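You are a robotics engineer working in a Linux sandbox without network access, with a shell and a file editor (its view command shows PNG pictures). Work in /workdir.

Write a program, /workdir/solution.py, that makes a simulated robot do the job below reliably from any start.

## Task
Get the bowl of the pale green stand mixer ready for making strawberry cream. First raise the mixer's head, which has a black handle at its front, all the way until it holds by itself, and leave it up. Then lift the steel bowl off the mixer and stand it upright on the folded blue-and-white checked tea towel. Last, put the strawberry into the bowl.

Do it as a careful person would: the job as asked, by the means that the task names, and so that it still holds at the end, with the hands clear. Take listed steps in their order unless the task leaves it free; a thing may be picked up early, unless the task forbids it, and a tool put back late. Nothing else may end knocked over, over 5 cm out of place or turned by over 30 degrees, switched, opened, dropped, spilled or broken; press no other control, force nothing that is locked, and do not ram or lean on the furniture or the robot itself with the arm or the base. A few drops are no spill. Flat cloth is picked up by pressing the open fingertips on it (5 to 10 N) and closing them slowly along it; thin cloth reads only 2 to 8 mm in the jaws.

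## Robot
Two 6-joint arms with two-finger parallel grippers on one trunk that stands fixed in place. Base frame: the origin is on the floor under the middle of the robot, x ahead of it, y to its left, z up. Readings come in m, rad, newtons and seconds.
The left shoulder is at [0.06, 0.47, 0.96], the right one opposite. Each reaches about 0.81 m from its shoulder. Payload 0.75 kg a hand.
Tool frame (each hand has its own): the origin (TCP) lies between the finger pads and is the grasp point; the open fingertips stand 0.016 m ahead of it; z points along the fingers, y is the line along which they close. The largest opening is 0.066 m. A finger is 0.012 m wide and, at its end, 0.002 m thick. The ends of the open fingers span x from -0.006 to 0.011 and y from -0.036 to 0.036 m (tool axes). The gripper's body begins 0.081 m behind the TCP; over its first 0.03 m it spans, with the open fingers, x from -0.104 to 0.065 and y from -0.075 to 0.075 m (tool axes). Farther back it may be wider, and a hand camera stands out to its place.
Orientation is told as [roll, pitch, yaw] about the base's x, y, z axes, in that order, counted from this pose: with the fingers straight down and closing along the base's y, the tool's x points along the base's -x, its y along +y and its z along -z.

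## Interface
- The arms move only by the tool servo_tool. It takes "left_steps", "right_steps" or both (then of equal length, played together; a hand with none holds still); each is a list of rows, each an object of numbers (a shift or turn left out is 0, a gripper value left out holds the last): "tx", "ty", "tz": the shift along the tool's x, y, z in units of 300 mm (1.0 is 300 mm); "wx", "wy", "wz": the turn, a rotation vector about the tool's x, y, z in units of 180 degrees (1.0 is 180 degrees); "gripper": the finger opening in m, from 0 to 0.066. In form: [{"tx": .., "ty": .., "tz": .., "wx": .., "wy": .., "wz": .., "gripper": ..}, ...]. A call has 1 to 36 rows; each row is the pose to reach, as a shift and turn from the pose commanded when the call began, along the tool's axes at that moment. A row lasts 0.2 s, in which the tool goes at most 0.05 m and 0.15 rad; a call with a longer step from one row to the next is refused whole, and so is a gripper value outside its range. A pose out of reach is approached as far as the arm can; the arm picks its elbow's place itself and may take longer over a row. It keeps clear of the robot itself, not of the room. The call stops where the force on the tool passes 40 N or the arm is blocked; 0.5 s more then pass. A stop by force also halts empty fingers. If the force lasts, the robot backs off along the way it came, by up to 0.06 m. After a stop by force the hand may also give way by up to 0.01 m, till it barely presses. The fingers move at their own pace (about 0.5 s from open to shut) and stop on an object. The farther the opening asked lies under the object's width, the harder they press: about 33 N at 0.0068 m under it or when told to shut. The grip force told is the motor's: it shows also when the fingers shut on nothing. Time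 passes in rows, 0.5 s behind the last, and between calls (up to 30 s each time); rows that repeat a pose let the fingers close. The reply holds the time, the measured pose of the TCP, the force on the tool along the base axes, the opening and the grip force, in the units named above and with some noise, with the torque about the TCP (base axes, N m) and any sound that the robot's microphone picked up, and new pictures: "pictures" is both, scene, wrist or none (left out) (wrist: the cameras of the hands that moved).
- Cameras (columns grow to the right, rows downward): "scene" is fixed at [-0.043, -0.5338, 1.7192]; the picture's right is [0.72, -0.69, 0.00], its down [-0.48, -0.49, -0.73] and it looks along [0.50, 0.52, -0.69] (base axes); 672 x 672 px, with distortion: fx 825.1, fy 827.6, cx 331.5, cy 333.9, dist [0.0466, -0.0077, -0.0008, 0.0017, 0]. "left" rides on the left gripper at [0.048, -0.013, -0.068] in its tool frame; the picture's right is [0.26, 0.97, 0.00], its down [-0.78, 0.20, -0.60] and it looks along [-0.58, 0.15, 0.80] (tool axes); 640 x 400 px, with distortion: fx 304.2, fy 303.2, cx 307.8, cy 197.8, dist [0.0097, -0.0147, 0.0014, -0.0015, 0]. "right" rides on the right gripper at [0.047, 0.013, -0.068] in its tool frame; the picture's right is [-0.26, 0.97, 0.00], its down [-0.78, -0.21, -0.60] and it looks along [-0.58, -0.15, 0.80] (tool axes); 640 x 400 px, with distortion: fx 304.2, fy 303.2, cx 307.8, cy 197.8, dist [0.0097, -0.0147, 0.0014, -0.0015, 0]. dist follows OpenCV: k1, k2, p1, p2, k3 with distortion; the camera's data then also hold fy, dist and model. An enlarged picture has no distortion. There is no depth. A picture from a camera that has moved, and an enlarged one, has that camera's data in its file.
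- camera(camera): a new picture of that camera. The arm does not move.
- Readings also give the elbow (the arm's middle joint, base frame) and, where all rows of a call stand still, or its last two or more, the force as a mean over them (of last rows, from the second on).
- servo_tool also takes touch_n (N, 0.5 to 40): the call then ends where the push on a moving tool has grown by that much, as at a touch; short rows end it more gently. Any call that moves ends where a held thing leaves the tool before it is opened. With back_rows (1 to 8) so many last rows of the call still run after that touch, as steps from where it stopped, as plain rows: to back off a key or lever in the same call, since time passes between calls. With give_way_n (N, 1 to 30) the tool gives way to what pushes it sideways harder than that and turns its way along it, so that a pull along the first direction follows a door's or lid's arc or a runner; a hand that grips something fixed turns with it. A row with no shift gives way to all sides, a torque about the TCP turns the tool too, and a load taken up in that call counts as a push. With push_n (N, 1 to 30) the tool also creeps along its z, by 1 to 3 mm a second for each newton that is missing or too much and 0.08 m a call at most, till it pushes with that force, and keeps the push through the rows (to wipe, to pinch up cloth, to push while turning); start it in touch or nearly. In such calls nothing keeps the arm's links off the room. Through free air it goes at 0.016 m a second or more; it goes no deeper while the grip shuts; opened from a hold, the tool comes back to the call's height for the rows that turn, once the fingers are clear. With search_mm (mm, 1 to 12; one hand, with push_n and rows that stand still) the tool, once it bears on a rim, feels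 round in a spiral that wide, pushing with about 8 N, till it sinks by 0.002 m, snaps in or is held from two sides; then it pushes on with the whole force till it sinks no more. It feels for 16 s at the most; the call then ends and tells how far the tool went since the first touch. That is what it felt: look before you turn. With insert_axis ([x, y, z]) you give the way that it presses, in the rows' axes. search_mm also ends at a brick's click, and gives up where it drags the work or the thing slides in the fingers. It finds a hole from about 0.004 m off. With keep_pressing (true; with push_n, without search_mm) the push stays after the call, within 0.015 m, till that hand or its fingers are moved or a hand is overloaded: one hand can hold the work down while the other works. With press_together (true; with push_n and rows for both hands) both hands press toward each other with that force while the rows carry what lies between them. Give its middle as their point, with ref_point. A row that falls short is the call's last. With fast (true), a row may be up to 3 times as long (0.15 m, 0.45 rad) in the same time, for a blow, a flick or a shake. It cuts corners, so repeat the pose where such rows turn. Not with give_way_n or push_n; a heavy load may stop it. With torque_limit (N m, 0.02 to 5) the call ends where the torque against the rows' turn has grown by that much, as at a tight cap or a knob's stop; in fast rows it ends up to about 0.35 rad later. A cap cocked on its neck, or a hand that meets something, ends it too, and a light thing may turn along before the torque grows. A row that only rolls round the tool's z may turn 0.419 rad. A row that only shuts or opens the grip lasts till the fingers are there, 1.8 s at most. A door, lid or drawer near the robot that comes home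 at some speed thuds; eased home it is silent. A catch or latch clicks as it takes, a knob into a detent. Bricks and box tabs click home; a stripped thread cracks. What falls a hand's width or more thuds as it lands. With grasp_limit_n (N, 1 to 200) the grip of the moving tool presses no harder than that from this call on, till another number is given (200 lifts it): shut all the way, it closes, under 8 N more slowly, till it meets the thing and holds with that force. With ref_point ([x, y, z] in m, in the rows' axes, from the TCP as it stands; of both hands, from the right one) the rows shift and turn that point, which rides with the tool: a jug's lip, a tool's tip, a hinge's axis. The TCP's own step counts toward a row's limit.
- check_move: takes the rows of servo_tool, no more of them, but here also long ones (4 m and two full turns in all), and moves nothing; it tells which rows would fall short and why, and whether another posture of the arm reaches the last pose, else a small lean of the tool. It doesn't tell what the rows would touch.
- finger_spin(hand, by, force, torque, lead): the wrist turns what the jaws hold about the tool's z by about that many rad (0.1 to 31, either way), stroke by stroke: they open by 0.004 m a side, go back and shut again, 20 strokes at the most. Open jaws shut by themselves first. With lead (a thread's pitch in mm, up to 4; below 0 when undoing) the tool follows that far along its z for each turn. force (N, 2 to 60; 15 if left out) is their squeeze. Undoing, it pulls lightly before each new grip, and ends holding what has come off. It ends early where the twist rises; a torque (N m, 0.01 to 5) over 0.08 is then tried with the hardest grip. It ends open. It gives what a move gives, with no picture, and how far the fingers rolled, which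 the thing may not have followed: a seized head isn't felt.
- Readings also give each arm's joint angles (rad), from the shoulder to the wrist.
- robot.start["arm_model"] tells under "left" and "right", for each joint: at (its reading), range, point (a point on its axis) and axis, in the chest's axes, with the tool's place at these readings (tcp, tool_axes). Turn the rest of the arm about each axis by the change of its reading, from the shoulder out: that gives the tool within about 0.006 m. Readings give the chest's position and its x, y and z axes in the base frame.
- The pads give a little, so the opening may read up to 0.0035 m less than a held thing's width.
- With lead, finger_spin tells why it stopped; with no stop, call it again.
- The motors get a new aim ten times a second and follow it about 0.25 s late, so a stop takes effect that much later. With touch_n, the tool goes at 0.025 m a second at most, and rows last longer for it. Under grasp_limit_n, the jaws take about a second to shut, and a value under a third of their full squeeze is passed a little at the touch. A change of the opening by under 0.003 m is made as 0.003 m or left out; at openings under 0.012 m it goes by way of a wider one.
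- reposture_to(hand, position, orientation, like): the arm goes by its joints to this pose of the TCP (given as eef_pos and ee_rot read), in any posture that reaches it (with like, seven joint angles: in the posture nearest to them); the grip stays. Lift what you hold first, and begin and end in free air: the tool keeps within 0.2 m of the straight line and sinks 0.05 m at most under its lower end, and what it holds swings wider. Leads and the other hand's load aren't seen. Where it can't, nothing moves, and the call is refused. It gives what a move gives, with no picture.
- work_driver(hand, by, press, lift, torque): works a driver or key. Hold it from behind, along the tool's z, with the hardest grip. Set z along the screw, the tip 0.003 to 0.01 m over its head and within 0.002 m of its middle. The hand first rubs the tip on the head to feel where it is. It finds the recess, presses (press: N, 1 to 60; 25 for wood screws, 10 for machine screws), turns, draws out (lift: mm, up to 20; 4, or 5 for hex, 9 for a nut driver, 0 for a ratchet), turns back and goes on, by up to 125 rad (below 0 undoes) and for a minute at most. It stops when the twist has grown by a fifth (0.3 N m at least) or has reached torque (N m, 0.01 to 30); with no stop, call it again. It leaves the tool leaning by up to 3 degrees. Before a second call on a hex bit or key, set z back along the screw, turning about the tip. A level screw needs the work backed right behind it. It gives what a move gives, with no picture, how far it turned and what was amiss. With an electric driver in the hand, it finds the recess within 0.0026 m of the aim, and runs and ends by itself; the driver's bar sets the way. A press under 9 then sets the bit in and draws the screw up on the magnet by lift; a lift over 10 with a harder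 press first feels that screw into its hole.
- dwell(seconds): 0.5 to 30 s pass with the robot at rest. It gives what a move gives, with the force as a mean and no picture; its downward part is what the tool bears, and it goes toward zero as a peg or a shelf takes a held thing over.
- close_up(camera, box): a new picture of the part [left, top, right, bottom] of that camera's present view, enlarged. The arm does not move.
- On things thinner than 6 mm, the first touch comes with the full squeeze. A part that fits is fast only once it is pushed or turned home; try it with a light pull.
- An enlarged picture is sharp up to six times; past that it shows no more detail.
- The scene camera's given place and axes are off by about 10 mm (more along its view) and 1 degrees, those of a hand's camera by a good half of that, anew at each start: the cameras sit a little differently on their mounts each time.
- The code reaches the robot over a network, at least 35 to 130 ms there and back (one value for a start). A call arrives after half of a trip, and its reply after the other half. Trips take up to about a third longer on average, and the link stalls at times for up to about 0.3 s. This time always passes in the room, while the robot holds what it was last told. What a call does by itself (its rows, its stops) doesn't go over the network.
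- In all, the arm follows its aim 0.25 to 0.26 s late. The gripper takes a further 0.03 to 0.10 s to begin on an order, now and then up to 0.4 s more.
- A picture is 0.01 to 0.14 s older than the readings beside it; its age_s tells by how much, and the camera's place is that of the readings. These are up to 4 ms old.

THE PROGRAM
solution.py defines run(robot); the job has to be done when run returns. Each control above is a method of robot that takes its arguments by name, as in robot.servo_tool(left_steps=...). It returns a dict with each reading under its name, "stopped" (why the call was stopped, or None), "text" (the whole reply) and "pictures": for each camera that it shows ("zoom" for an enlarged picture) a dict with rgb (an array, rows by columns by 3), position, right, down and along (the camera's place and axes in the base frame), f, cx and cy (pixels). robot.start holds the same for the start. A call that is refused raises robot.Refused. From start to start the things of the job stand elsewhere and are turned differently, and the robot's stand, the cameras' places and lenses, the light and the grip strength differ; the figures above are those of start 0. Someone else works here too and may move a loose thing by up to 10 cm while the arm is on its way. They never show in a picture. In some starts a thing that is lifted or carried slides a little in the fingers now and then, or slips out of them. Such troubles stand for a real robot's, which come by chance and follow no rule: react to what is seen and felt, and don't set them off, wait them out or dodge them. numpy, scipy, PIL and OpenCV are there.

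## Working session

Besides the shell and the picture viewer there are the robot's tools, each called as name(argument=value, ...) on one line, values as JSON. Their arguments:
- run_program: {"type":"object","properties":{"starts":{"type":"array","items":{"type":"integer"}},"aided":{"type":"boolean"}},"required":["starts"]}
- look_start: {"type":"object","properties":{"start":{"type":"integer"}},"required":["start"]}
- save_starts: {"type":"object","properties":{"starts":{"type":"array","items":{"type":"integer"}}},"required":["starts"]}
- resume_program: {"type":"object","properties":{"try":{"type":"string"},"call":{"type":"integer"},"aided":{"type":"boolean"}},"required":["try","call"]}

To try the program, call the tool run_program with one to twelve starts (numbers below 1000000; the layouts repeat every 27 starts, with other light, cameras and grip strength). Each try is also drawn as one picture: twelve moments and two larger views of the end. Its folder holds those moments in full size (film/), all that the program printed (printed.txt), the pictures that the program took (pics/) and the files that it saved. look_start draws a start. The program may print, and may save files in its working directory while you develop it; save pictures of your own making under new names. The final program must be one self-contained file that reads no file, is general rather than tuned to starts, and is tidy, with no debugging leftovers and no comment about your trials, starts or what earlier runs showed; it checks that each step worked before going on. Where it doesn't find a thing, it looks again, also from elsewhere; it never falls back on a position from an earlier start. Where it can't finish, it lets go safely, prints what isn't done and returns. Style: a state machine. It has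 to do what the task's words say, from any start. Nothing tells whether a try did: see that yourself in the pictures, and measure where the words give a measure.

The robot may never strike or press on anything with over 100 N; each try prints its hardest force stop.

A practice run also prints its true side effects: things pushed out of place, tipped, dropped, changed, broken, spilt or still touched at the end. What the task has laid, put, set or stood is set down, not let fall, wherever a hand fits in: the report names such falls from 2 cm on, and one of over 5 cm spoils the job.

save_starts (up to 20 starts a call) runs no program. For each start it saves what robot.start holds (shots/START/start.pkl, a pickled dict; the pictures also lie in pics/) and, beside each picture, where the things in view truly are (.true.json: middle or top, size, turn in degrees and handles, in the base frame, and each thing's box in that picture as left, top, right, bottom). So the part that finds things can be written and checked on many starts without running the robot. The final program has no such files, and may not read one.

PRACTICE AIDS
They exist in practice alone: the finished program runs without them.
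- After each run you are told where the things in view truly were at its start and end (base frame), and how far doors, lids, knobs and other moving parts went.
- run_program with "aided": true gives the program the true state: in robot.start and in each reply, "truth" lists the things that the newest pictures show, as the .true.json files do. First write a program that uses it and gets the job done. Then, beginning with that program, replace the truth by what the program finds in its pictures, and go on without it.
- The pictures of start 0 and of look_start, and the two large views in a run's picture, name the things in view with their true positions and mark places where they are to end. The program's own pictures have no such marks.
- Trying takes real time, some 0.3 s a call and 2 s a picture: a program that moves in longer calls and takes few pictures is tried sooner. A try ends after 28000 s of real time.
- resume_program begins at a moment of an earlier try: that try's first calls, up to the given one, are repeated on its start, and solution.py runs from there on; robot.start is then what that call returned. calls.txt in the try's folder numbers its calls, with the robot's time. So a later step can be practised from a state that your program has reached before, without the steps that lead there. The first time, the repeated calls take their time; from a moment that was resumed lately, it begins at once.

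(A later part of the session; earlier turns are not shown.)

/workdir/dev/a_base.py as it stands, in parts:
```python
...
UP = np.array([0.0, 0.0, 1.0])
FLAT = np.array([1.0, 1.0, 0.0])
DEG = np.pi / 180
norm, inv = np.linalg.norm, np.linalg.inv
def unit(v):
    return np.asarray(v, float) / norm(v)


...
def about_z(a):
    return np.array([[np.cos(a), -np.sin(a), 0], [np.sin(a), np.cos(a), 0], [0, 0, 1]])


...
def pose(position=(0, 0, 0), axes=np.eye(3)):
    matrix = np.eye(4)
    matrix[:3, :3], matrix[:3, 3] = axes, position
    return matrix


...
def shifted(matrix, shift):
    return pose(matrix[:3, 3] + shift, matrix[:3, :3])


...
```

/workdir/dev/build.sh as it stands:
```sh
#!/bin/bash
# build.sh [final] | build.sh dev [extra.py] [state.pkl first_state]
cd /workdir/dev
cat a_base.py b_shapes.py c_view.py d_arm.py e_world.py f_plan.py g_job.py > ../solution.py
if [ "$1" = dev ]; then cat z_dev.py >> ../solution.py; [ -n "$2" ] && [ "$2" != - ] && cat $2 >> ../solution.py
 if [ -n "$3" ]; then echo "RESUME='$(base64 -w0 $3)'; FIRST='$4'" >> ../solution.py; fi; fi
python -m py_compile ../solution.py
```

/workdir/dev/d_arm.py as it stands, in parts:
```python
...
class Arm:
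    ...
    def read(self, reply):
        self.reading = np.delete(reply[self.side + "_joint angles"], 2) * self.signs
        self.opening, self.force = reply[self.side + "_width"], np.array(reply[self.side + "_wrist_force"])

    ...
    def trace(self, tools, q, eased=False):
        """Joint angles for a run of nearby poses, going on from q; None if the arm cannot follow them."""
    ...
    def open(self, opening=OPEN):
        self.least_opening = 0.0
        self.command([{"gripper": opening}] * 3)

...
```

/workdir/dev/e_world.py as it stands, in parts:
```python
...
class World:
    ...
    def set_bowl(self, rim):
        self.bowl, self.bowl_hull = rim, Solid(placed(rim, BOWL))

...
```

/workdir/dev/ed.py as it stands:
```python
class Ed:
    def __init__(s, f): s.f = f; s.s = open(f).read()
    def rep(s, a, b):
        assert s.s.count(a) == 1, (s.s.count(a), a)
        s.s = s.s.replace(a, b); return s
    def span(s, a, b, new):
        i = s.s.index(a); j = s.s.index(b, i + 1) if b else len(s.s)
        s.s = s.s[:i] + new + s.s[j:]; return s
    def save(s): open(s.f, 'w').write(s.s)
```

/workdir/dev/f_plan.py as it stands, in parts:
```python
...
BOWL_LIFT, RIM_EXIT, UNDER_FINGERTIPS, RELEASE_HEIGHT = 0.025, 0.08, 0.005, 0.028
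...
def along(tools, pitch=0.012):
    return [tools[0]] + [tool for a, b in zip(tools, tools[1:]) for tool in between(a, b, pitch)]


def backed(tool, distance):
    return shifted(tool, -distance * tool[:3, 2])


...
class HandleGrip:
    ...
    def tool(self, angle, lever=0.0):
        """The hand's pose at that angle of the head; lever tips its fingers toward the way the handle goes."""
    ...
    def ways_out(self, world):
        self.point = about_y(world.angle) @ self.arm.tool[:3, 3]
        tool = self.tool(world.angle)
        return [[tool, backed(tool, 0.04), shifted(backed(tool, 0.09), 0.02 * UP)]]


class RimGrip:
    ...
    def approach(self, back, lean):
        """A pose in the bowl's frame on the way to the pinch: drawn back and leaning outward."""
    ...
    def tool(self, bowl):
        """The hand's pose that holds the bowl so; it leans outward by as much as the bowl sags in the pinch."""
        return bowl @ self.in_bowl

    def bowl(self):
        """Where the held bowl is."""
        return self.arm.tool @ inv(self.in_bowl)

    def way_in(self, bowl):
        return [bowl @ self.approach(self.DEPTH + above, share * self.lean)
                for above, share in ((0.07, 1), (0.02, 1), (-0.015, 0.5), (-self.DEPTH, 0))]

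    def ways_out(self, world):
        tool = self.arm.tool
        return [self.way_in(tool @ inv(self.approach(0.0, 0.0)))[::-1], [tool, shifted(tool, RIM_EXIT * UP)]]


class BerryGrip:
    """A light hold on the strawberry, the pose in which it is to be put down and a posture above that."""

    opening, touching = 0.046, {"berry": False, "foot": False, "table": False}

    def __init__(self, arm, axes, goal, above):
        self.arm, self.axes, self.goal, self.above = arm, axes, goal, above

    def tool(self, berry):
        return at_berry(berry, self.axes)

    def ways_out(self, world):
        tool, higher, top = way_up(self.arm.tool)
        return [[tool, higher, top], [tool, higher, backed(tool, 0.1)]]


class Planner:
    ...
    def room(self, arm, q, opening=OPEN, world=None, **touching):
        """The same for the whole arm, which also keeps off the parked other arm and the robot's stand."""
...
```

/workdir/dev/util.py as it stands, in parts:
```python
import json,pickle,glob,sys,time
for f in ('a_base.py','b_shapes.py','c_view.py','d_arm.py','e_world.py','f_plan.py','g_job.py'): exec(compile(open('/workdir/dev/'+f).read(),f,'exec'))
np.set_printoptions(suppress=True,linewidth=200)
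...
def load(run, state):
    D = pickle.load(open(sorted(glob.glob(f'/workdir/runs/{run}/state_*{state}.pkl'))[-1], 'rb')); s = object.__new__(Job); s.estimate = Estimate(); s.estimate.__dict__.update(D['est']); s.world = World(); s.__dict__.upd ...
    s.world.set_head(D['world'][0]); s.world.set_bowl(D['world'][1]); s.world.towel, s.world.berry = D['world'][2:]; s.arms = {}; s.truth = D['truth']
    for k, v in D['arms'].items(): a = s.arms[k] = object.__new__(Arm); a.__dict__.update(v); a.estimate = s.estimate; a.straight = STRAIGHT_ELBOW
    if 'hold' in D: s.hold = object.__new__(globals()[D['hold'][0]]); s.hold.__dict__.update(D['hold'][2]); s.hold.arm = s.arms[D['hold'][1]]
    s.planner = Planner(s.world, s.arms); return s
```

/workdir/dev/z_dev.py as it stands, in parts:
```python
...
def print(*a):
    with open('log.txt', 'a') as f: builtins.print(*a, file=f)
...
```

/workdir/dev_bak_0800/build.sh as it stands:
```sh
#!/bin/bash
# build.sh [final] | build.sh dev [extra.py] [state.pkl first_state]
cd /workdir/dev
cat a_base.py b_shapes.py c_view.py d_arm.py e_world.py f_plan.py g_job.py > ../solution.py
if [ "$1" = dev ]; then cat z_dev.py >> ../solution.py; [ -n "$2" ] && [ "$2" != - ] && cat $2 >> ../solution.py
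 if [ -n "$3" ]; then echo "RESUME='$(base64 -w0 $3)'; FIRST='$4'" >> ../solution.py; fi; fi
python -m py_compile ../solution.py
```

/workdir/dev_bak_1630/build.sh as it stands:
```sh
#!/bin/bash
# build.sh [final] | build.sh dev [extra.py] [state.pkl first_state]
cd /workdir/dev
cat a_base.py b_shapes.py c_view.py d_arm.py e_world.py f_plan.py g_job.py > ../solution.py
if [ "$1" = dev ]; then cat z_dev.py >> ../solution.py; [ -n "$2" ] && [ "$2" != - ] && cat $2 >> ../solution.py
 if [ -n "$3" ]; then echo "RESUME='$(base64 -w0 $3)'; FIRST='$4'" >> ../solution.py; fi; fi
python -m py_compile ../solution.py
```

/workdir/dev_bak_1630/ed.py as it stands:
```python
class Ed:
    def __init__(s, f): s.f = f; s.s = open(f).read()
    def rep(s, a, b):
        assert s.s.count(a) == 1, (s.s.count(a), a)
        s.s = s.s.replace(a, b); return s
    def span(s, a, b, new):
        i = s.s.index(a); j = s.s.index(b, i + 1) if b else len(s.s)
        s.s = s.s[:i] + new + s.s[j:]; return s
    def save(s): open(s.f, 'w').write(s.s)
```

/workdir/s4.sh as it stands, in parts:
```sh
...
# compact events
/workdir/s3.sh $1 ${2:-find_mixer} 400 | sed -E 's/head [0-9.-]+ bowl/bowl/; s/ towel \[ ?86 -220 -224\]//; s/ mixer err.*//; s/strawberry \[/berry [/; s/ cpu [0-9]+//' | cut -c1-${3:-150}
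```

```bash
cd /workdir/dev && ./build.sh; cd ../runs; d=$(ls -d 0*_start215 | tail -1); echo $d; sed -E 's/ q \[[^]]*\]//; s/head [0-9.]+ bowl/bowl/' $d/log.txt | cut -c1-150 | head -50
```

```text
064_start215
== carry_bowl call 51 cpu 1 bowl [ 210    2 -115] tilt 1 yaw -4 foot 0.788 towel [  86 -220 -224] strawberry [ 388 -231 -214]
   #52 t=158 r rows=1 F=[2.9, -1.1, -1.2] w=0.0083 g=33.3 p [238 -94 -63]
      * bowl [ 210    2 -116] tilt 1 yaw -4 foot 0.789 tow {'stand mixer beater': 0.1} M [0.0, 0.7, 0.29]
   #53 t=159 r rows=1 F=[0.8, -0.4, -7.5] w=0.0083 g=32.4 p [237 -94 -63]
      * bowl [ 210    2 -116] tilt 1 yaw -4 foot 0.789 tow {'stand mixer beater': 0.1} M [0.14, 0.69, 0.12]
   #54 t=159 r rows=1 F=[0.1, -0.1, -16.1] w=0.0086 g=32.9 p [237 -98 -61]
      * bowl [ 209   -1 -116] tilt 0 yaw -4 foot 0.79 towe {'stand mixer beater': 0.1} M [0.32, 0.15, -0.33]
   #55 t=160 r rows=1 F=[-0.5, 0.3, -15.0] w=0.0092 g=33.3 p [ 234 -102  -54]
      * bowl [ 206  -11 -115] tilt 3 yaw -3 foot 0.784 tow {'stand mixer beater': 0.1} M [0.32, 0.19, -0.31]
   #56 t=161 r rows=1 F=[0.8, 0.3, -15.4] w=0.0099 g=33.2 p [ 231 -109  -48]
      * bowl [ 201  -21 -115] tilt 6 yaw -2 foot 0.779 tow {'stand mixer beater': 0.1} M [0.35, 0.26, -0.39]
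   #57 t=162 r rows=1 F=[-2.4, -1.5, -11.7] w=0.0116 g=0.2 p [ 226 -117  -25]
      * bowl [ 192  -33 -114] tilt 6 yaw 4 foot 0.776 towe {'stand mixer beater': 1.3} M [0.37, -0.3, -0.53]
   #58 t=163 r rows=1 F=[-4.8, -3.0, -2.1] w=0.0 g=25.7 ['stopped in row 1: the held thing left the tool']
      * bowl [ 189  -29 -116] tilt 0 yaw 5 foot 0.79 towel {'stand mixer beater': 2.4} M [0.2, -0.31, -0.3]
Trouble: the right hand lost its hold.
Traceback (most recent call last):
  File "solution.py", line 2199, in run
    try: job.run()
         ~~~~~~~^^
  File "solution.py", line 2058, in run
    state = state()
  File "solution.py", line 2223, in rec
    def rec(s): raise SystemError('lost')
                ^^^^^^^^^^^^^^^^^^^^^^^^^
SystemError: lost
```

```bash
cd /workdir/dev && cat > t30.py <<'E'
exec(open('util.py').read())
j=load('063_start215','recover'); g=j.hold; arm=g.arm; w=j.world; P=j.planner
w.set_bowl(pose([0.187,-0.027,-0.042],about_z(.57)))
print(arm.tool[:3,3], arm.load)
def rooms(way):
    path=arm.trace(along(way,0.015),arm.joints,eased=True)
    return None if path is None else (np.array([P.room(arm,q,g.opening,**g.touching) for q in path])*1e3).round().astype(int)
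for way in g.ways_out(w): print(rooms(way))
for g.lean in np.array([15,30,45])*DEG: print(round(g.lean/DEG), rooms(g.ways_out(w)[0]))
t=arm.tool; out=unit((t[:3,3]-w.bowl[:3,3])*FLAT)
print('out',rooms([t,shifted(backed(t,0.04),0.02*out),shifted(backed(t,0.1),0.06*out)]))
E
python t30.py
```

```text
[ 0.22546367 -0.12224659 -0.02105767] [ 0.         -0.02041661 -0.00808532  0.00096695  0.00587643 -0.02163158]
[ 0 -1 -2  2 10 20 26 22 25 27 32]
[ 0 -3 -4 -1  9 15 12]
15 [ 0  1  2  7 21 31 31 32 32 39 42]
30 [ 0  3  4  4 15 25 35 39 41 42 45 50 53]
45 None
out [ 0  5 11 16 24 38 51 64 77]
```

```bash
cd /workdir/dev && python - <<'E'
from ed import Ed
Ed('f_plan.py').span('    def way_in(self, bowl):','class BerryGrip','''    def way_in(self, bowl, more_lean=0.0):
        return [bowl @ self.approach(self.DEPTH + above, share * (self.lean + more_lean))
                for above, share in ((0.07, 1), (0.02, 1), (-0.015, 0.5), (-self.DEPTH, 0))]

    def ways_out(self, world):
        tool = self.arm.tool
        back, *leaning_out = (self.way_in(tool @ inv(self.approach(0.0, 0.0)), more * DEG)[::-1] for more in (0, 15, 30))
        return [back, [tool, shifted(tool, RIM_EXIT * UP)], *leaning_out]


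''').rep('''        back, *leaning_out = (self.way_in(tool @ inv(self.approach(0.0, 0.0)), more * DEG)[::-1] for more in (0, 15, 30))
''','''        bowl = tool @ inv(self.approach(0.0, 0.0))
        back, *leaning_out = (self.way_in(bowl, more * DEG)[::-1] for more in (0, 15, 30))
''').save()
E
cd ../runs; awk '/^== carry_bowl/{on=1} /^== grasp_bowl call 69/{on=0} on' 063_start219/log.txt | grep -v 'rows=1 ' | sed -E 's/ mixer err.*//; s/ towel \[.*\] strawberry \[[^]]*\]//; s/ cpu [0-9]+//; s/head [0-9.]+ bowl/bowl/; s/ q \[.*//' | cut -c1-150; grep rim_grip 063_start219/log.txt; echo; head -24 063_start223/log.txt | sed -E 's/ q \[.*//' | cut -c1-170; grep -B1 FORCE 063_start223/log.txt | grep -E 'FORCE|==' | cut -c1-170
```

```text
== carry_bowl call 40 bowl [ 210   -2 -115] tilt 2 yaw 1 foot 0.788
   #41 t=80 r rows=7 F=[0.5, -1.1, -15.1] w=0.0073 g=27.6 p [288  -5 -35]
* moved bowl [198 -21 -96] tilt 7 yaw 1 foot 0.793 nominal [193. -22. -21.] load [  1. -19.  -1. -15.  -7.  36.]
   #42 t=82 r rows=9 F=[1.5, 3.1, -0.4] w=0.007 g=27.8 p [266 -76 -43]
   #43 t=85 r rows=10 F=[3.6, 7.9, -14.1] w=0.007 g=27.5 p [ 234 -131  -33]
   #44 t=93 r rows=36 F=[1.4, 1.9, -7.9] w=0.007 g=28.0 p [ 202 -141  -22]
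   #45 t=101 r rows=36 F=[2.0, 4.2, 1.1] w=0.007 g=27.9 p [ 177 -150  -34]
   #46 t=109 r rows=36 F=[-6.8, -11.6, -2.6] w=0.007 g=27.4 p [ 160 -157  -43]
* moved bowl [  86 -214 -100] tilt 8 yaw 31 foot 0.792 nominal [  88. -219.  -24.] load [  1. -25.  -6.  -7.  -9.  33.]
== aim_bowl call 46 bowl [  86 -214 -100] tilt 8 yaw 31 foot 0.792
  look#47 scene True head:152/167 handle:36/40 foot:35/44 shift [ 0.6 -0.7  0.1] [-0. -0. -0.] |z| 0.3
* fit_bowl mid [  88 -216 -101] foot [  88 -211 -176] tilt 4.1
* find_towel (array([  86, -220]), 0)
   #48 t=112 r rows=12 F=[18.9, 27.5, -12.1] w=0.007 g=28.2 p [ 133 -142  -61]
* moved bowl [  75 -217 -116] tilt 4 yaw 44 foot 0.783 nominal [  77. -220.  -43.] load [ -1. -31.   3.   1.  -7.  24.]
== stand_bowl call 48 bowl [  75 -217 -116] tilt 4 yaw 44 foot 0.783
* let go bowl [  70 -216 -135] tilt 5 yaw 44 foot 0.758
   #62 t=124 r rows=2 F=[-13.5, -18.8, -8.8] w=0.0069 g=28.1 p [ 129 -141  -80]
   #63 t=125 r rows=3 F=[12.6, 16.9, -4.6] w=0.0358 g=0.1 p [ 127 -141  -78]
   #64 t=133 r rows=36 F=[2.8, 1.3, -6.8] w=0.0358 g=0.0 p [ 149 -157  -36]
   #65 t=141 r rows=36 F=[3.6, 5.7, 5.8] w=0.0358 g=0.0 p [ 159 -167  -30]
   #66 t=146 r rows=22 F=[9.2, 15.0, -0.7] w=0.0358 g=0.1 p [ 201 -193   13]
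   #67 t=147 r rows=3 F=[5.4, 7.3, -4.1] w=0.0658 g=0.0 p [ 202 -193   13]
== check_head call 67 bowl [  61 -210 -140] tilt 0 yaw 43 foot 0.767
  look#68 scene False rim:18/47 foot:29/44 shift [-0.3  1.  -0.1] [-0.  -0.1  0.1] |z| 0.6
* find_head 48.8
== check_bowl call 68 bowl [  61 -210 -140] tilt 0 yaw 43 foot 0.767
  look#69 scene True head:154/167 handle:37/40 foot:30/44 shift [ 0.9 -0.  -0.3] [-0. -0.  0.] |z| 0.4
* fit_bowl mid [  61 -210 -141] foot [  61 -211 -216] tilt 0.6
* find_towel None
== carry_bowl call 80 bowl [  58 -205 -136] tilt 5 yaw 45 foot 0.758
   #81 t=180 l rows=7 F=[0.1, -1.0, -15.4] w=0.0045 g=28.0 p [  60 -309  -68]
* moved bowl [  54 -208 -109] tilt 1 yaw 46 foot 0.796 nominal [  62. -210.  -36.] load [ -0. -16. -10.   1.   1.  -3.]
   #82 t=184 l rows=17 F=[2.5, -1.6, 0.9] w=0.0045 g=27.9 p [  84 -318  -74]
* moved bowl [  78 -218 -117] tilt 1 yaw 46 foot 0.787 nominal [  86. -219.  -42.] load [  2. -15.  -6.  -1.  -3.   1.]
== aim_bowl call 82 bowl [  78 -218 -117] tilt 1 yaw 46 foot 0.787
  look#83 scene True head:157/167 handle:36/40 foot:17/19 shift [ 1.1 -0.4  0. ] [ 0. -0. -0.] |z| 0.4
* fit_bowl mid [  83 -218 -116] foot [  82 -217 -191] tilt 0.7
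* find_towel (array([  86, -220]), 0)
   #84 t=187 l rows=8 F=[2.1, -2.7, 1.4] w=0.0045 g=28.2 p [  87 -319  -74]
* moved bowl [  83 -219 -118] tilt 0 yaw 46 foot 0.788 nominal [  87. -219.  -42.] load [  2. -15.  -0.   2.  -7.  -5.]
== stand_bowl call 84 bowl [  83 -219 -118] tilt 0 yaw 46 foot 0.788
* let go bowl [  84 -220 -138] tilt 3 yaw 44 foot 0.762
   #95 t=196 l rows=2 F=[-0.1, -0.4, -1.4] w=0.004 g=28.2 p [  85 -321 -100]
   #96 t=197 l rows=3 F=[1.9, -2.1, -1.2] w=0.036 g=0.1 p [  85 -321 -100]
   #97 t=201 l rows=14 F=[-0.5, 0.5, -8.2] w=0.036 g=0.0 p [  86 -319   19]
   #98 t=202 l rows=3 F=[1.7, -2.5, -5.7] w=0.066 g=0.1 p [  86 -318   22]
== check_head call 98 bowl [  84 -216 -140] tilt 0 yaw 44 foot 0.767
  look#99 scene True rim:81/90 foot:5/19 shift [ 0.9 -0.4  0.4] [-0.1 -0.   0.1] |z| 1.2
* find_head 48.7
== check_bowl call 99 bowl [  84 -216 -140] tilt 0 yaw 44 foot 0.767
  look#100 scene True head:152/167 handle:35/40 foot:14/19 shift [ 1.1  0.2 -0.3] [ 0. -0. -0.] |z| 0.5
* fit_bowl mid [  86 -215 -141] foot [  86 -216 -216] tilt 0.3
* find_towel None
== check_berry call 100 bowl [  84 -216 -140] tilt 0 yaw 44 foot 0.767
  look#101 scene True head:156/167 handle:35/40 foot:14/19 rim:80/90 shift [ 0.9 -0.  -0.2] [ 0.  0. -0.] |z| 0.4
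* find_berry [ 363 -119 -215]
== grasp_berry call 101 bowl [  84 -216 -140] tilt 0 yaw 44 foot 0.767
* berry_grip left tilt 40 goal [  70 -191 -178] 24 [-1.1  0.7  1.4  0.1  0.3 -0.1] [-0.7  0.5  1.2  0.3  1.  -0.7]
   #102 t=217 l rows=22 F=[-0.2, 0.9, 4.5] w=0.066 g=0.0 p [ 344 -183 -137]
  look#103 left False head:0/0 handle:0/0 foot:1/18 rim:0/0 shift [0. 0. 0.] [0. 0. 0.] |z| 0.0
* follow [ 362 -125 -215] shift [ 0  0 -2]
   #105 t=219 l rows=5 F=[-8.9, 21.1, 3.6] w=0.066 g=0.2 p [ 355 -152 -174]
* follow [ 362 -125 -215] shift [0 0 0]
Trouble: the strawberry is not where it was.
== recover call 106 bowl [  84 -216 -140] tilt 0 yaw 44 foot 0.767
* let go bowl [  84 -216 -140] tilt 0 yaw 44 foot 0.767
   #107 t=220 l rows=3 F=[-6.7, 16.3, 2.9] w=0.046 g=0.1 p [ 356 -152 -175]
   #108 t=225 l rows=19 F=[8.3, -18.4, -3.3] w=0.046 g=0.1 p [ 341 -214  -49]
   #109 t=226 l rows=3 F=[10.3, -17.3, -1.9] w=0.066 g=0.1 p [ 339 -214  -49]
== check_head call 109 bowl [  84 -216 -140] tilt 0 yaw 44 foot 0.767
  look#110 scene True rim:62/68 foot:14/19 shift [ 0.1  0.7 -0.2] [ 0. -0.  0.] |z| 0.3
* find_head 48.8
== check_bowl call 110 bowl [  84 -216 -140] tilt 0 yaw 44 foot 0.767
  look#111 scene True head:156/167 handle:36/40 foot:14/19 shift [ 0.6 -0.4  0.2] [ 0.  0. -0.] |z| 0.2
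* fit_bowl mid [  85 -215 -141] foot [  85 -215 -216] tilt 0.4
* find_towel None
== check_berry call 111 bowl [  84 -216 -140] tilt 0 yaw 44 foot 0.767
  look#112 scene True head:157/167 handle:36/40 foot:13/19 rim:61/68 shift [ 0.5 -0.3  0.1] [ 0.  0. -0.] |z| 0.2
* find_berry None
   #113 t=233 l rows=20 F=[10.5, -1.6, 5.0] w=0.066 g=0.1 p [   1 -608  182]
  look#114 scene True head:161/167 handle:36/40 foot:14/19 rim:78/90 shift [ 0.1 -0.6 -0. ] [ 0.  0. -0.] |z| 0.2
* find_berry None
   #115 t=236 r rows=10 F=[0.3, 0.0, 5.0] w=0.0658 g=0.2 p [484  -7 -14]
  look#116 right False head:0/0 handle:0/0 foot:18/40 rim:0/0 shift [0. 0. 0.] [0. 0. 0.] |z| 0.5
* find_berry [ 354  -21 -215]
== grasp_berry call 116 bowl [  84 -216 -140] tilt 0 yaw 44 foot 0.767
* berry_grip right tilt 15 goal [ 354 -220 -207] 15 [ 0.5  0.4  1.8  0.1  0.7 -0.3] [ 1.   0.4  1.8 -0.1  0.7  0.3]
   #117 t=251 r rows=11 F=[-5.4, -4.7, 3.2] w=0.0658 g=0.1 p [ 378  -24 -114]
  look#118 right False head:0/0 handle:0/0 foot:9/33 rim:0/0 shift [0. 0. 0.] [0. 0. 0.] |z| 0.6
* follow [ 357  -21 -215] shift [ 0  0 -1]
   #120 t=253 r rows=5 F=[-9.3, -6.9, 3.8] w=0.0658 g=0.2 p [ 362  -23 -162]
   #121 t=254 r rows=2 F=[3.0, 1.5, 4.3] w=0.0658 g=0.1 p [ 369  -21 -168]
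* follow [ 359  -22 -215] shift [ 1  0 -2]
   #123 t=256 r rows=6 F=[-11.2, -7.8, 6.1] w=0.0658 g=0.2 p [ 356  -23 -210]
   #125 t=262 r rows=9 F=[4.5, 3.5, -0.4] w=0.0315 g=4.4 p [ 355  -24 -209]
== carry_berry call 125 bowl [  84 -216 -140] tilt 0 yaw 44 foot 0.767
   #126 t=265 r rows=14 F=[-2.3, -0.3, -9.8] w=0.0313 g=4.1 p [386 -20 -63]
   #127 t=268 r rows=14 F=[2.0, 1.6, 5.1] w=0.0313 g=3.9 p [ 375 -220 -113]
   #128 t=272 r rows=13 F=[-8.6, -11.8, 3.2] w=0.0313 g=4.0 p [ 353 -220 -156]
   #129 t=274 r rows=7 F=[0.0, 0.4, 7.8] w=0.0313 g=4.2 p [ 353 -221 -206]
== release_berry call 129 bowl [  84 -216 -140] tilt 0 yaw 44 foot 0.767
* let go bowl [  84 -216 -140] tilt 0 yaw 44 foot 0.767
   #130 t=275 r rows=3 F=[2.9, 3.7, 5.0] w=0.0464 g=0.0 p [ 353 -219 -208]
   #131 t=279 r rows=19 F=[-0.7, -2.0, -9.8] w=0.0464 g=0.1 p [ 381 -218  -64]
   #132 t=281 r rows=3 F=[4.4, 6.0, -5.5] w=0.066 g=0.0 p [ 381 -219  -62]
== check_berry call 132 bowl [  84 -216 -140] tilt 0 yaw 44 foot 0.767
  look#133 scene True head:148/167 handle:36/40 foot:30/44 rim:67/74 shift [ 0.  -0.2 -0.1] [ 0.  0. -0.] |z| 0.1
* find_berry None
   #134 t=285 r rows=16 F=[-0.1, 0.7, -9.4] w=0.066 g=0.0 p [666  61 169]
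  look#135 scene True head:153/167 handle:37/40 foot:14/19 rim:78/90 shift [ 0.1 -0.5 -0. ] [ 0.  0. -0.] |z| 0.2
* find_berry [ 351 -217 -215]
== grasp_berry call 135 bowl [  84 -216 -140] tilt 0 yaw 44 foot 0.767
* berry_grip left tilt 30 goal [ 101 -183 -178] 31 [-1.   0.6  1.5  2.6 -0.6  1. ] [-0.5  0.5  1.4  2.7 -0.8 -2.3]
   #136 t=303 l rows=36 F=[-10.8, 10.3, -0.4] w=0.066 g=0.0 p [ 260 -182  128]
   #137 t=306 l rows=12 F=[-5.4, 9.4, 2.0] w=0.066 g=0.1 p [ 314 -254 -124]
  look#138 left False head:0/0 handle:0/0 foot:3/3 rim:0/0 shift [0. 0. 0.] [0. 0. 0.] |z| 1.3
* follow [ 349 -220 -215] shift [-1 11 10]
   #140 t=308 l rows=5 F=[-8.8, 14.4, 5.4] w=0.066 g=0.0 p [ 334 -236 -176]
* follow [ 350 -219 -215] shift [0 1 1]
   #142 t=310 l rows=6 F=[-8.2, 15.5, 5.2] w=0.066 g=0.1 p [ 349 -219 -212]
   #144 t=315 l rows=9 F=[-4.7, 8.1, -0.1] w=0.0309 g=6.5 p [ 350 -219 -211]
== carry_berry call 144 bowl [  84 -216 -140] tilt 0 yaw 44 foot 0.767
   #145 t=318 l rows=14 F=[10.3, -16.3, -3.6] w=0.0309 g=5.8 p [ 315 -255  -75]
   #146 t=326 l rows=36 F=[2.2, -2.0, 4.4] w=0.0309 g=5.4 p [ 145 -211  -22]
   #147 t=331 l rows=21 F=[1.4, -1.8, 4.5] w=0.0309 g=5.8 p [  84 -229  -43]
  look#148 left False head:0/0 handle:0/0 foot:0/0 rim:6/14 shift [0. 0. 0.] [0. 0. 0.] |z| 1.1
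  look#149 scene True head:152/167 handle:36/40 foot:14/19 shift [ 0.6 -0.1  0. ] [ 0. -0. -0.] |z| 0.2
* fit_bowl mid [  87 -215 -141] foot [  87 -215 -216] tilt 0.1
   #150 t=334 l rows=10 F=[-15.0, 12.5, 3.5] w=0.0309 g=6.2 p [ 103 -181 -126]
   #151 t=336 l rows=7 F=[3.9, -3.2, 5.7] w=0.0309 g=5.6 p [ 100 -183 -178]
== release_berry call 151 bowl [  84 -216 -140] tilt 0 yaw 44 foot 0.767
* let go bowl [  84 -216 -140] tilt 0 yaw 44 foot 0.767
   #152 t=338 l rows=3 F=[-3.1, 0.7, 7.0] w=0.0454 g=0.1 p [ 100 -183 -178]
   #153 t=342 l rows=19 F=[16.3, -11.1, -3.0] w=0.0459 g=0.2 p [  82 -232  -43]
   #154 t=343 l rows=3 F=[17.3, -10.6, -0.9] w=0.0658 g=0.0 p [  83 -234  -43]
== check_berry call 154 bowl [  81 -213 -140] tilt 0 yaw 47 foot 0.767
   #155 t=350 l rows=31 F=[-2.2, -0.3, -8.7] w=0.0658 g=0.1 p [  65 -239   31]
  look#156 left True head:0/0 handle:0/0 foot:0/0 rim:41/47 shift [ 1.1  1.  -4.4] [-0.4  0.  -0.1] |z| 1.5
* find_berry [  79 -204 -188]
   #157 t=359 l rows=36 F=[15.2, -3.2, 7.5] w=0.0658 g=0.1 p [-168 -540  213]
   #158 t=361 l rows=10 F=[10.8, -1.1, 8.6] w=0.0658 g=0.0 p [   7 -610  182]
== check_head call 158 bowl [  81 -213 -140] tilt 0 yaw 47 foot 0.767
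  look#159 scene True rim:84/90 foot:5/19 shift [ 0.7  0.1 -0.2] [-0.  -0.   0.1] |z| 1.0
* find_head 48.6
== check_bowl call 159 bowl [  81 -213 -140] tilt 0 yaw 47 foot 0.767
  look#160 scene True head:157/167 handle:37/40 foot:12/19 shift [ 0.5  0.1 -0.1] [ 0.  0. -0.] |z| 0.3
* fit_bowl mid [  85 -212 -141] foot [  85 -212 -216] tilt 0.3
* find_towel None
== finish call 160 bowl [  81 -213 -140] tilt 0 yaw 47 foot 0.767
== report call 160 bowl [  81 -213 -140] tilt 0 yaw 47 foot 0.767
Done.
* rim_grip right 0 -50 1 0 [  86 -220  -66] 30
* rim_grip left 210 0 1 0 [  86 -220  -66] 29
* rim_grip left 225 0 1 0 [  86 -220  -66] 44

== find_mixer call 0 cpu 1 head -0.0 bowl [ 205    0 -116] tilt 0 yaw 0 foot 0.79 towel [  85 -220 -224] strawberry [ 427 -233 -214]
* find_towel (array([  87, -220]), 0)
* find_berry [ 428 -237 -215]
== grasp_handle call 0 cpu 4 head -0.0 bowl [ 205    0 -116] tilt 0 yaw 0 foot 0.79 towel [  85 -220 -224] strawberry [ 427 -233 -214]
   #1 t=8 l rows=16 F=[-6.5, 8.7, -1.1] w=0.066 g=0.1 p [ 265 -173  131]
  look#2 left True head:92/134 handle:18/36 foot:4/16 rim:43/53 shift [  4.1 -11.8 -12.4] [-0.1 -0.6  0.3] |z| 1.4 mixer err [ -5.   1. -11.  16.]
   #3 t=14 l rows=26 F=[2.0, -1.2, 4.7] w=0.066 g=0.2 p [ 296 -119   54]
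  look#4 left False head:6/15 handle:19/40 foot:0/0 rim:13/15 shift [0. 0. 0.] [0. 0. 0.] |z| 1.0 mixer err [ -5.   1. -11.  16.]
   #5 t=16 l rows=5 F=[-11.9, 13.7, 2.4] w=0.066 g=0.0 p [299 -73  58]
  look#6 left False head:3/14 handle:20/38 foot:0/0 rim:11/11 shift [0. 0. 0.] [0. 0. 0.] |z| 1.0 mixer err [ -5.   1. -11.  16.]
   #7 t=18 l rows=3 F=[-10.3, 12.4, 2.6] w=0.0399 g=0.0 p [300 -72  57]
   #8 t=19 l rows=3 F=[-12.6, 12.9, 2.7] w=0.0399 g=0.1 p [300 -59  55]
   #9 t=20 l rows=5 F=[-14.1, 13.3, 1.2] w=0.0399 g=0.0 p [299 -29  56]
   #10 t=22 l rows=3 F=[-13.1, 11.1, 4.5] w=0.0109 g=32.9 p [298 -29  59]
== raise_head call 10 cpu 6 head -0.0 bowl [ 205    0 -116] tilt 0 yaw 0 foot 0.79 towel [  85 -220 -224] strawberry [ 427 -233 -214]
   #11 t=24 l rows=8 F=[12.9, -16.3, -4.7] w=0.0111 g=32.9 p [299 -29  60]
from 0.0
   #12 t=28 l rows=15 F=[3.9, -8.1, -15.2] w=0.0111 g=33.3 p [298 -29  60]
from 0.0
   #13 t=29 l rows=6 F=[3.8, -7.4, -16.4] w=0.0109 g=33.0 p [298 -29  61]
from 0.2
   #14 t=33 l rows=15 F=[16.8, -23.8, -20.1] w=0.0112 g=33.2 p [297 -29  68]
from 0.2
   #15 t=35 l rows=6 F=[12.7, -24.1, -24.4] w=0.0111 g=32.7 p [298 -28  60]
   #22 t=53 l rows=9 F=[-1.1, 1.3, -1.4] w=0.0116 g=33.3 ['stopped in row 9: FORCE'] p [264 -21 161] q [-0.79  0.58  1.18  1.81  0.89 -0.67]
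   #23 t=56 l rows=12 F=[-1.3, 4.9, -0.1] w=0.0107 g=33.6 ['stopped in row 11: FORCE'] p [263 -20 162] q [-0.77  0.54  1.2   1.71  0.79 -0.59]
   #24 t=58 l rows=11 F=[-1.2, 2.9, -0.9] w=0.0114 g=32.6 ['stopped in row 11: FORCE'] p [255 -20 174] q [-0.77  0.54  1.21  1.8   0.85 -0.72]
   #25 t=61 l rows=11 F=[-2.4, 6.0, -2.7] w=0.0107 g=33.1 ['stopped in row 11: FORCE'] p [254 -21 176] q [-0.75  0.49  1.22  1.68  0.74 -0.6 ]
   #26 t=64 l rows=11 F=[-2.9, 6.0, -3.2] w=0.0112 g=32.7 ['stopped in row 11: FORCE'] p [245 -21 190] q [-0.76  0.5   1.22  1.78  0.82 -0.74]
   #28 t=70 l rows=14 F=[4.1, -1.9, -0.1] w=0.0114 g=33.3 ['stopped in row 14: FORCE'] p [233 -22 204] q [-0.74  0.46  1.23  1.76  0.81 -0.77]
   #38 t=92 l rows=7 F=[4.1, -4.0, 1.8] w=0.0107 g=33.0 ['stopped in row 4: FORCE'] p [154 -17 277] q [-0.58  0.24  1.29  1.5   0.57 -0.87]
   #39 t=93 l rows=4 F=[19.2, -13.9, 13.2] w=0.0 g=25.2 ['stopped in row 4: FORCE'] p [158 -18 286] q [-0.59  0.25  1.26  1.48  0.57 -0.85]
```

```bash
cd /workdir/dev && ./build.sh && awk 'length > 120 {print FNR": "length}' ../solution.py; grep -c "dev only\|open(" ../solution.py; grep -n "open(" ../solution.py | grep -v "arm.open\|def open"; cp ../solution.py /workdir/dev/final_v2.txt; wc -l ../solution.py
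```

```text
7
2071 ../solution.py
```

run_program(starts=[224,225,226,227,228,229,230,231,232,233,234,235])

```text
start 224: the program ran to its end; ended at 245 s after 110 calls; force stops 0; side effects: none; picture: runs/065_start224/film.png
truly, at the start (base frame, m): stand mixer head middle [0.637, -0.056, 1.036], turned to -0.0 degrees (shut 0.0, open 50.0); mixer bowl middle [0.593, -0.126, 0.866], turned -45.0 degrees; folded tea towel middle [0.509, 0.127, 0.758], turned -45.0 degrees; hulled strawberry middle [0.341, -0.126, 0.768], turned -10.0 degrees
truly, at the end (base frame, m): stand mixer head middle [0.697, 0.004, 1.112], turned to 49.9 degrees (shut 0.0, open 50.0); mixer bowl middle [0.548, 0.128, 0.842], turned -2.0 degrees; folded tea towel middle [0.509, 0.127, 0.758], turned -45.0 degrees; hulled strawberry middle [0.537, 0.112, 0.791], turned 1.0 degrees
truly, parts that move: stand mixer head turns from 0 (shut) to 50 (open) degrees: -0 at the start, -0 to 49.9 on the way, 49.9 at the end; stand mixer beater turns from 0 (shut) to 180 (open) degrees: 0 at the start, 0 to 0 on the way, 0 at the end; stand mixer speed dial turns from 0 (shut) to 120 (open) degrees: 0 at the start, 0 to 0 on the way, 0 at the end
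Done.

start 225: the program ran to its end; ended at 237 s after 103 calls; force stops 0; side effects: none; picture: runs/065_start225/film.png
truly, at the start (base frame, m): stand mixer head middle [0.637, -0.056, 1.036], turned to -0.0 degrees (shut 0.0, open 50.0); mixer bowl middle [0.593, -0.126, 0.866], turned -45.0 degrees; folded tea towel middle [0.509, 0.127, 0.758], turned -45.0 degrees; hulled strawberry middle [0.381, -0.032, 0.768], turned -11.0 degrees
truly, at the end (base frame, m): stand mixer head middle [0.695, 0.003, 1.111], turned to 48.7 degrees (shut 0.0, open 50.0); mixer bowl middle [0.535, 0.127, 0.842], turned -15.0 degrees; folded tea towel middle [0.509, 0.127, 0.758], turned -45.0 degrees; hulled strawberry middle [0.538, 0.123, 0.791], turned 27.0 degrees
truly, parts that move: stand mixer head turns from 0 (shut) to 50 (open) degrees: -0 at the start, -0 to 50 on the way, 48.7 at the end; stand mixer beater turns from 0 (shut) to 180 (open) degrees: 0 at the start, 0 to 0 on the way, 0 at the end
Done.

start 226: the program ran to its end; ended at 391 s after 140 calls; force stops 0; side effects: none; picture: runs/065_start226/film.png
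truly, at the start (base frame, m): stand mixer head middle [0.672, -0.091, 1.036], turned to -0.0 degrees (shut 0.0, open 50.0); mixer bowl middle [0.628, -0.161, 0.866], turned -45.0 degrees; folded tea towel middle [0.544, 0.092, 0.758], turned -45.0 degrees; hulled strawberry middle [0.402, -0.169, 0.768], turned 46.0 degrees
truly, at the end (base frame, m): stand mixer head middle [0.733, -0.031, 1.112], turned to 49.9 degrees (shut 0.0, open 50.0); mixer bowl middle [0.575, 0.091, 0.842], turned -15.0 degrees; folded tea towel middle [0.545, 0.092, 0.758], turned -45.0 degrees; hulled strawberry middle [0.556, 0.083, 0.787], turned -135.0 degrees
truly, parts that move: stand mixer head turns from 0 (shut) to 50 (open) degrees: -0 at the start, -0 to 50 on the way, 49.9 at the end; stand mixer beater turns from 0 (shut) to 180 (open) degrees: 0 at the start, 0 to 0 on the way, 0 at the end
Done.

start 227: the program ran to its end; ended at 481 s after 156 calls; force stops 0; side effects: none; picture: runs/065_start227/film.png
truly, at the start (base frame, m): stand mixer head middle [0.708, -0.056, 1.036], turned to -0.0 degrees (shut 0.0, open 50.0); mixer bowl middle [0.663, -0.126, 0.866], turned -45.0 degrees; folded tea towel middle [0.58, 0.127, 0.758], turned -45.0 degrees; hulled strawberry middle [0.421, -0.133, 0.768], turned -112.0 degrees
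truly, at the end (base frame, m): stand mixer head middle [0.765, 0.001, 1.11], turned to 48.0 degrees (shut 0.0, open 50.0); mixer bowl middle [0.605, 0.128, 0.842], turned -18.0 degrees; folded tea towel middle [0.58, 0.127, 0.758], turned -45.0 degrees; hulled strawberry middle [0.611, 0.119, 0.791], turned -82.0 degrees
truly, parts that move: stand mixer head turns from 0 (shut) to 50 (open) degrees: -0 at the start, -0 to 48.2 on the way, 48 at the end; stand mixer beater turns from 0 (shut) to 180 (open) degrees: 0 at the start, 0 to 0.1 on the way, 0.1 at the end
Done.

start 228: the program ran to its end; ended at 457 s after 208 calls; force stops 2, the hardest at 40 N; side effects: none; picture: runs/065_start228/film.png
truly, at the start (base frame, m): stand mixer head middle [0.637, -0.127, 1.036], turned to -0.0 degrees (shut 0.0, open 50.0); mixer bowl middle [0.593, -0.197, 0.866], turned -45.0 degrees; folded tea towel middle [0.509, 0.057, 0.758], turned -45.0 degrees; hulled strawberry middle [0.303, -0.169, 0.768], turned -16.0 degrees
truly, at the end (base frame, m): stand mixer head middle [0.697, -0.066, 1.112], turned to 49.8 degrees (shut 0.0, open 50.0); mixer bowl middle [0.536, 0.053, 0.842], turned -12.0 degrees; folded tea towel middle [0.509, 0.057, 0.758], turned -45.0 degrees; hulled strawberry middle [0.276, -0.213, 0.768], turned -15.0 degrees; stand mixer beater middle [0.577, -0.187, 1.074], turned to 0.1 degrees (shut 0.0, open 180.0)
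truly, parts that move: stand mixer head turns from 0 (shut) to 50 (open) degrees: -0 at the start, -0 to 50 on the way, 49.8 at the end; stand mixer beater turns from 0 (shut) to 180 (open) degrees: 0 at the start, 0 to 0.1 on the way, 0.1 at the end; stand mixer speed dial turns from 0 (shut) to 120 (open) degrees: 0 at the start, 0 to 0 on the way, 0 at the end
Trouble: the strawberry is not where it was.
Trouble: the right arm was stopped.
Trouble: the right arm was stopped.
Trouble: the fingers missed the strawberry.
Trouble: the fingers missed the strawberry.
Trouble: the fingers missed the strawberry.
Trouble: the fingers missed the strawberry.
Not done: putting the strawberry into the bowl.

start 229: the program ran to its end; ended at 318 s after 115 calls; force stops 0; side effects: none; picture: runs/065_start229/film.png
truly, at the start (base frame, m): stand mixer head middle [0.637, -0.127, 1.036], turned to -0.0 degrees (shut 0.0, open 50.0); mixer bowl middle [0.593, -0.197, 0.866], turned -45.0 degrees; folded tea towel middle [0.509, 0.057, 0.758], turned -45.0 degrees; hulled strawberry middle [0.37, -0.129, 0.768], turned 38.0 degrees
truly, at the end (base frame, m): stand mixer head middle [0.697, -0.066, 1.112], turned to 50.0 degrees (shut 0.0, open 50.0); mixer bowl middle [0.539, 0.059, 0.842], turned -14.0 degrees; folded tea towel middle [0.509, 0.057, 0.758], turned -45.0 degrees; hulled strawberry middle [0.541, 0.05, 0.791], turned 56.0 degrees; stand mixer beater middle [0.577, -0.187, 1.074], turned to 0.0 degrees (shut 0.0, open 180.0)
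truly, parts that move: stand mixer head turns from 0 (shut) to 50 (open) degrees: -0 at the start, -0 to 50 on the way, 50 at the end; stand mixer beater turns from 0 (shut) to 180 (open) degrees: 0 at the start, 0 to 0 on the way, 0 at the end
Done.

start 230: the program ran to its end; ended at 461 s after 142 calls; force stops 0; side effects: none; picture: runs/065_start230/film.png
truly, at the start (base frame, m): stand mixer head middle [0.708, -0.056, 1.036], turned to -0.0 degrees (shut 0.0, open 50.0); mixer bowl middle [0.663, -0.126, 0.866], turned -45.0 degrees; folded tea towel middle [0.58, 0.127, 0.758], turned -45.0 degrees; hulled strawberry middle [0.489, -0.037, 0.768], turned 125.0 degrees
truly, at the end (base frame, m): stand mixer head middle [0.768, 0.005, 1.112], turned to 49.9 degrees (shut 0.0, open 50.0); mixer bowl middle [0.603, 0.113, 0.842], turned -15.0 degrees; folded tea towel middle [0.58, 0.127, 0.758], turned -45.0 degrees; hulled strawberry middle [0.605, 0.098, 0.791], turned 90.0 degrees
truly, parts that move: stand mixer head turns from 0 (shut) to 50 (open) degrees: -0 at the start, -0 to 50 on the way, 49.9 at the end; stand mixer beater turns from 0 (shut) to 180 (open) degrees: 0 at the start, 0 to 0.1 on the way, 0.1 at the end; stand mixer speed dial turns from 0 (shut) to 120 (open) degrees: 0 at the start, 0 to 0 on the way, 0 at the end
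Trouble: the strawberry is not where it was.
Done.

start 231: the program ran to its end; ended at 430 s after 133 calls; force stops 2, the hardest at 40 N; side effects: none; picture: runs/065_start231/film.png
truly, at the start (base frame, m): stand mixer head middle [0.708, -0.056, 1.036], turned to -0.0 degrees (shut 0.0, open 50.0); mixer bowl middle [0.663, -0.126, 0.866], turned -45.0 degrees; folded tea towel middle [0.58, 0.127, 0.758], turned -45.0 degrees; hulled strawberry middle [0.486, 0.025, 0.768], turned -37.0 degrees
truly, at the end (base frame, m): stand mixer head middle [0.768, 0.005, 1.112], turned to 49.9 degrees (shut 0.0, open 50.0); mixer bowl middle [0.586, 0.105, 0.842], turned -17.0 degrees; folded tea towel middle [0.58, 0.127, 0.758], turned -45.0 degrees; hulled strawberry middle [0.593, 0.096, 0.791], turned -70.0 degrees
truly, parts that move: stand mixer head turns from 0 (shut) to 50 (open) degrees: -0 at the start, -0 to 50 on the way, 49.9 at the end; stand mixer beater turns from 0 (shut) to 180 (open) degrees: 0 at the start, 0 to 0.1 on the way, 0.1 at the end; stand mixer speed dial turns from 0 (shut) to 120 (open) degrees: 0 at the start, 0 to 0 on the way, 0 at the end
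Done.

start 232: the program ran to its end; ended at 215 s after 92 calls; force stops 0; side effects: none; picture: runs/065_start232/film.png
truly, at the start (base frame, m): stand mixer head middle [0.637, -0.056, 1.036], turned to -0.0 degrees (shut 0.0, open 50.0); mixer bowl middle [0.593, -0.126, 0.866], turned -45.0 degrees; folded tea towel middle [0.509, 0.127, 0.758], turned -45.0 degrees; hulled strawberry middle [0.403, -0.04, 0.768], turned -2.0 degrees
truly, at the end (base frame, m): stand mixer head middle [0.696, 0.003, 1.111], turned to 49.1 degrees (shut 0.0, open 50.0); mixer bowl middle [0.543, 0.135, 0.842], turned -1.0 degrees; folded tea towel middle [0.509, 0.127, 0.758], turned -45.0 degrees; hulled strawberry middle [0.547, 0.119, 0.791], turned 10.0 degrees
truly, parts that move: stand mixer head turns from 0 (shut) to 50 (open) degrees: -0 at the start, -0 to 49.1 on the way, 49.1 at the end; stand mixer beater turns from 0 (shut) to 180 (open) degrees: 0 at the start, 0 to 0 on the way, 0 at the end; stand mixer speed dial turns from 0 (shut) to 120 (open) degrees: 0 at the start, 0 to 0 on the way, 0 at the end
Done.

start 233: the program ran to its end; ended at 432 s after 131 calls; force stops 2, the hardest at 40 N; side effects: none; picture: runs/065_start233/film.png
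truly, at the start (base frame, m): stand mixer head middle [0.708, -0.056, 1.036], turned to -0.0 degrees (shut 0.0, open 50.0); mixer bowl middle [0.663, -0.126, 0.866], turned -45.0 degrees; folded tea towel middle [0.58, 0.127, 0.758], turned -45.0 degrees; hulled strawberry middle [0.422, -0.12, 0.768], turned 143.0 degrees
truly, at the end (base frame, m): stand mixer head middle [0.768, 0.004, 1.112], turned to 49.9 degrees (shut 0.0, open 50.0); mixer bowl middle [0.593, 0.121, 0.842], turned -16.0 degrees; folded tea towel middle [0.58, 0.127, 0.758], turned -45.0 degrees; hulled strawberry middle [0.598, 0.109, 0.791], turned 170.0 degrees
truly, parts that move: stand mixer head turns from 0 (shut) to 50 (open) degrees: -0 at the start, -0 to 49.9 on the way, 49.9 at the end; stand mixer beater turns from 0 (shut) to 180 (open) degrees: 0 at the start, 0 to 0.1 on the way, 0.1 at the end; stand mixer speed dial turns from 0 (shut) to 120 (open) degrees: 0 at the start, 0 to 0 on the way, 0 at the end
Done.

start 234: the program ran to its end; ended at 341 s after 107 calls; force stops 0; side effects: none; picture: runs/065_start234/film.png
truly, at the start (base frame, m): stand mixer head middle [0.672, -0.091, 1.036], turned to -0.0 degrees (shut 0.0, open 50.0); mixer bowl middle [0.628, -0.161, 0.866], turned -45.0 degrees; folded tea towel middle [0.544, 0.092, 0.758], turned -45.0 degrees; hulled strawberry middle [0.38, -0.095, 0.768], turned -38.0 degrees
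truly, at the end (base frame, m): stand mixer head middle [0.733, -0.031, 1.112], turned to 50.0 degrees (shut 0.0, open 50.0); mixer bowl middle [0.574, 0.084, 0.842], turned -22.0 degrees; folded tea towel middle [0.545, 0.092, 0.758], turned -45.0 degrees; hulled strawberry middle [0.58, 0.08, 0.791], turned -16.0 degrees
truly, parts that move: stand mixer head turns from 0 (shut) to 50 (open) degrees: -0 at the start, -0 to 50 on the way, 50 at the end; stand mixer beater turns from 0 (shut) to 180 (open) degrees: 0 at the start, 0 to 0 on the way, 0 at the end
Done.

start 235: the program ran to its end; ended at 263 s after 107 calls; force stops 0; side effects: none; picture: runs/065_start235/film.png
truly, at the start (base frame, m): stand mixer head middle [0.637, -0.056, 1.036], turned to -0.0 degrees (shut 0.0, open 50.0); mixer bowl middle [0.593, -0.126, 0.866], turned -45.0 degrees; folded tea towel middle [0.509, 0.127, 0.758], turned -45.0 degrees; hulled strawberry middle [0.262, -0.131, 0.768], turned -6.0 degrees
truly, at the end (base frame, m): stand mixer head middle [0.697, 0.004, 1.111], turned to 49.7 degrees (shut 0.0, open 50.0); mixer bowl middle [0.534, 0.122, 0.842], turned -23.0 degrees; folded tea towel middle [0.509, 0.127, 0.758], turned -45.0 degrees; hulled strawberry middle [0.546, 0.124, 0.792], turned -82.0 degrees
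truly, parts that move: stand mixer head turns from 0 (shut) to 50 (open) degrees: -0 at the start, -0 to 49.7 on the way, 49.7 at the end; stand mixer beater turns from 0 (shut) to 180 (open) degrees: 0 at the start, 0 to 0 on the way, 0 at the end
Done.
```

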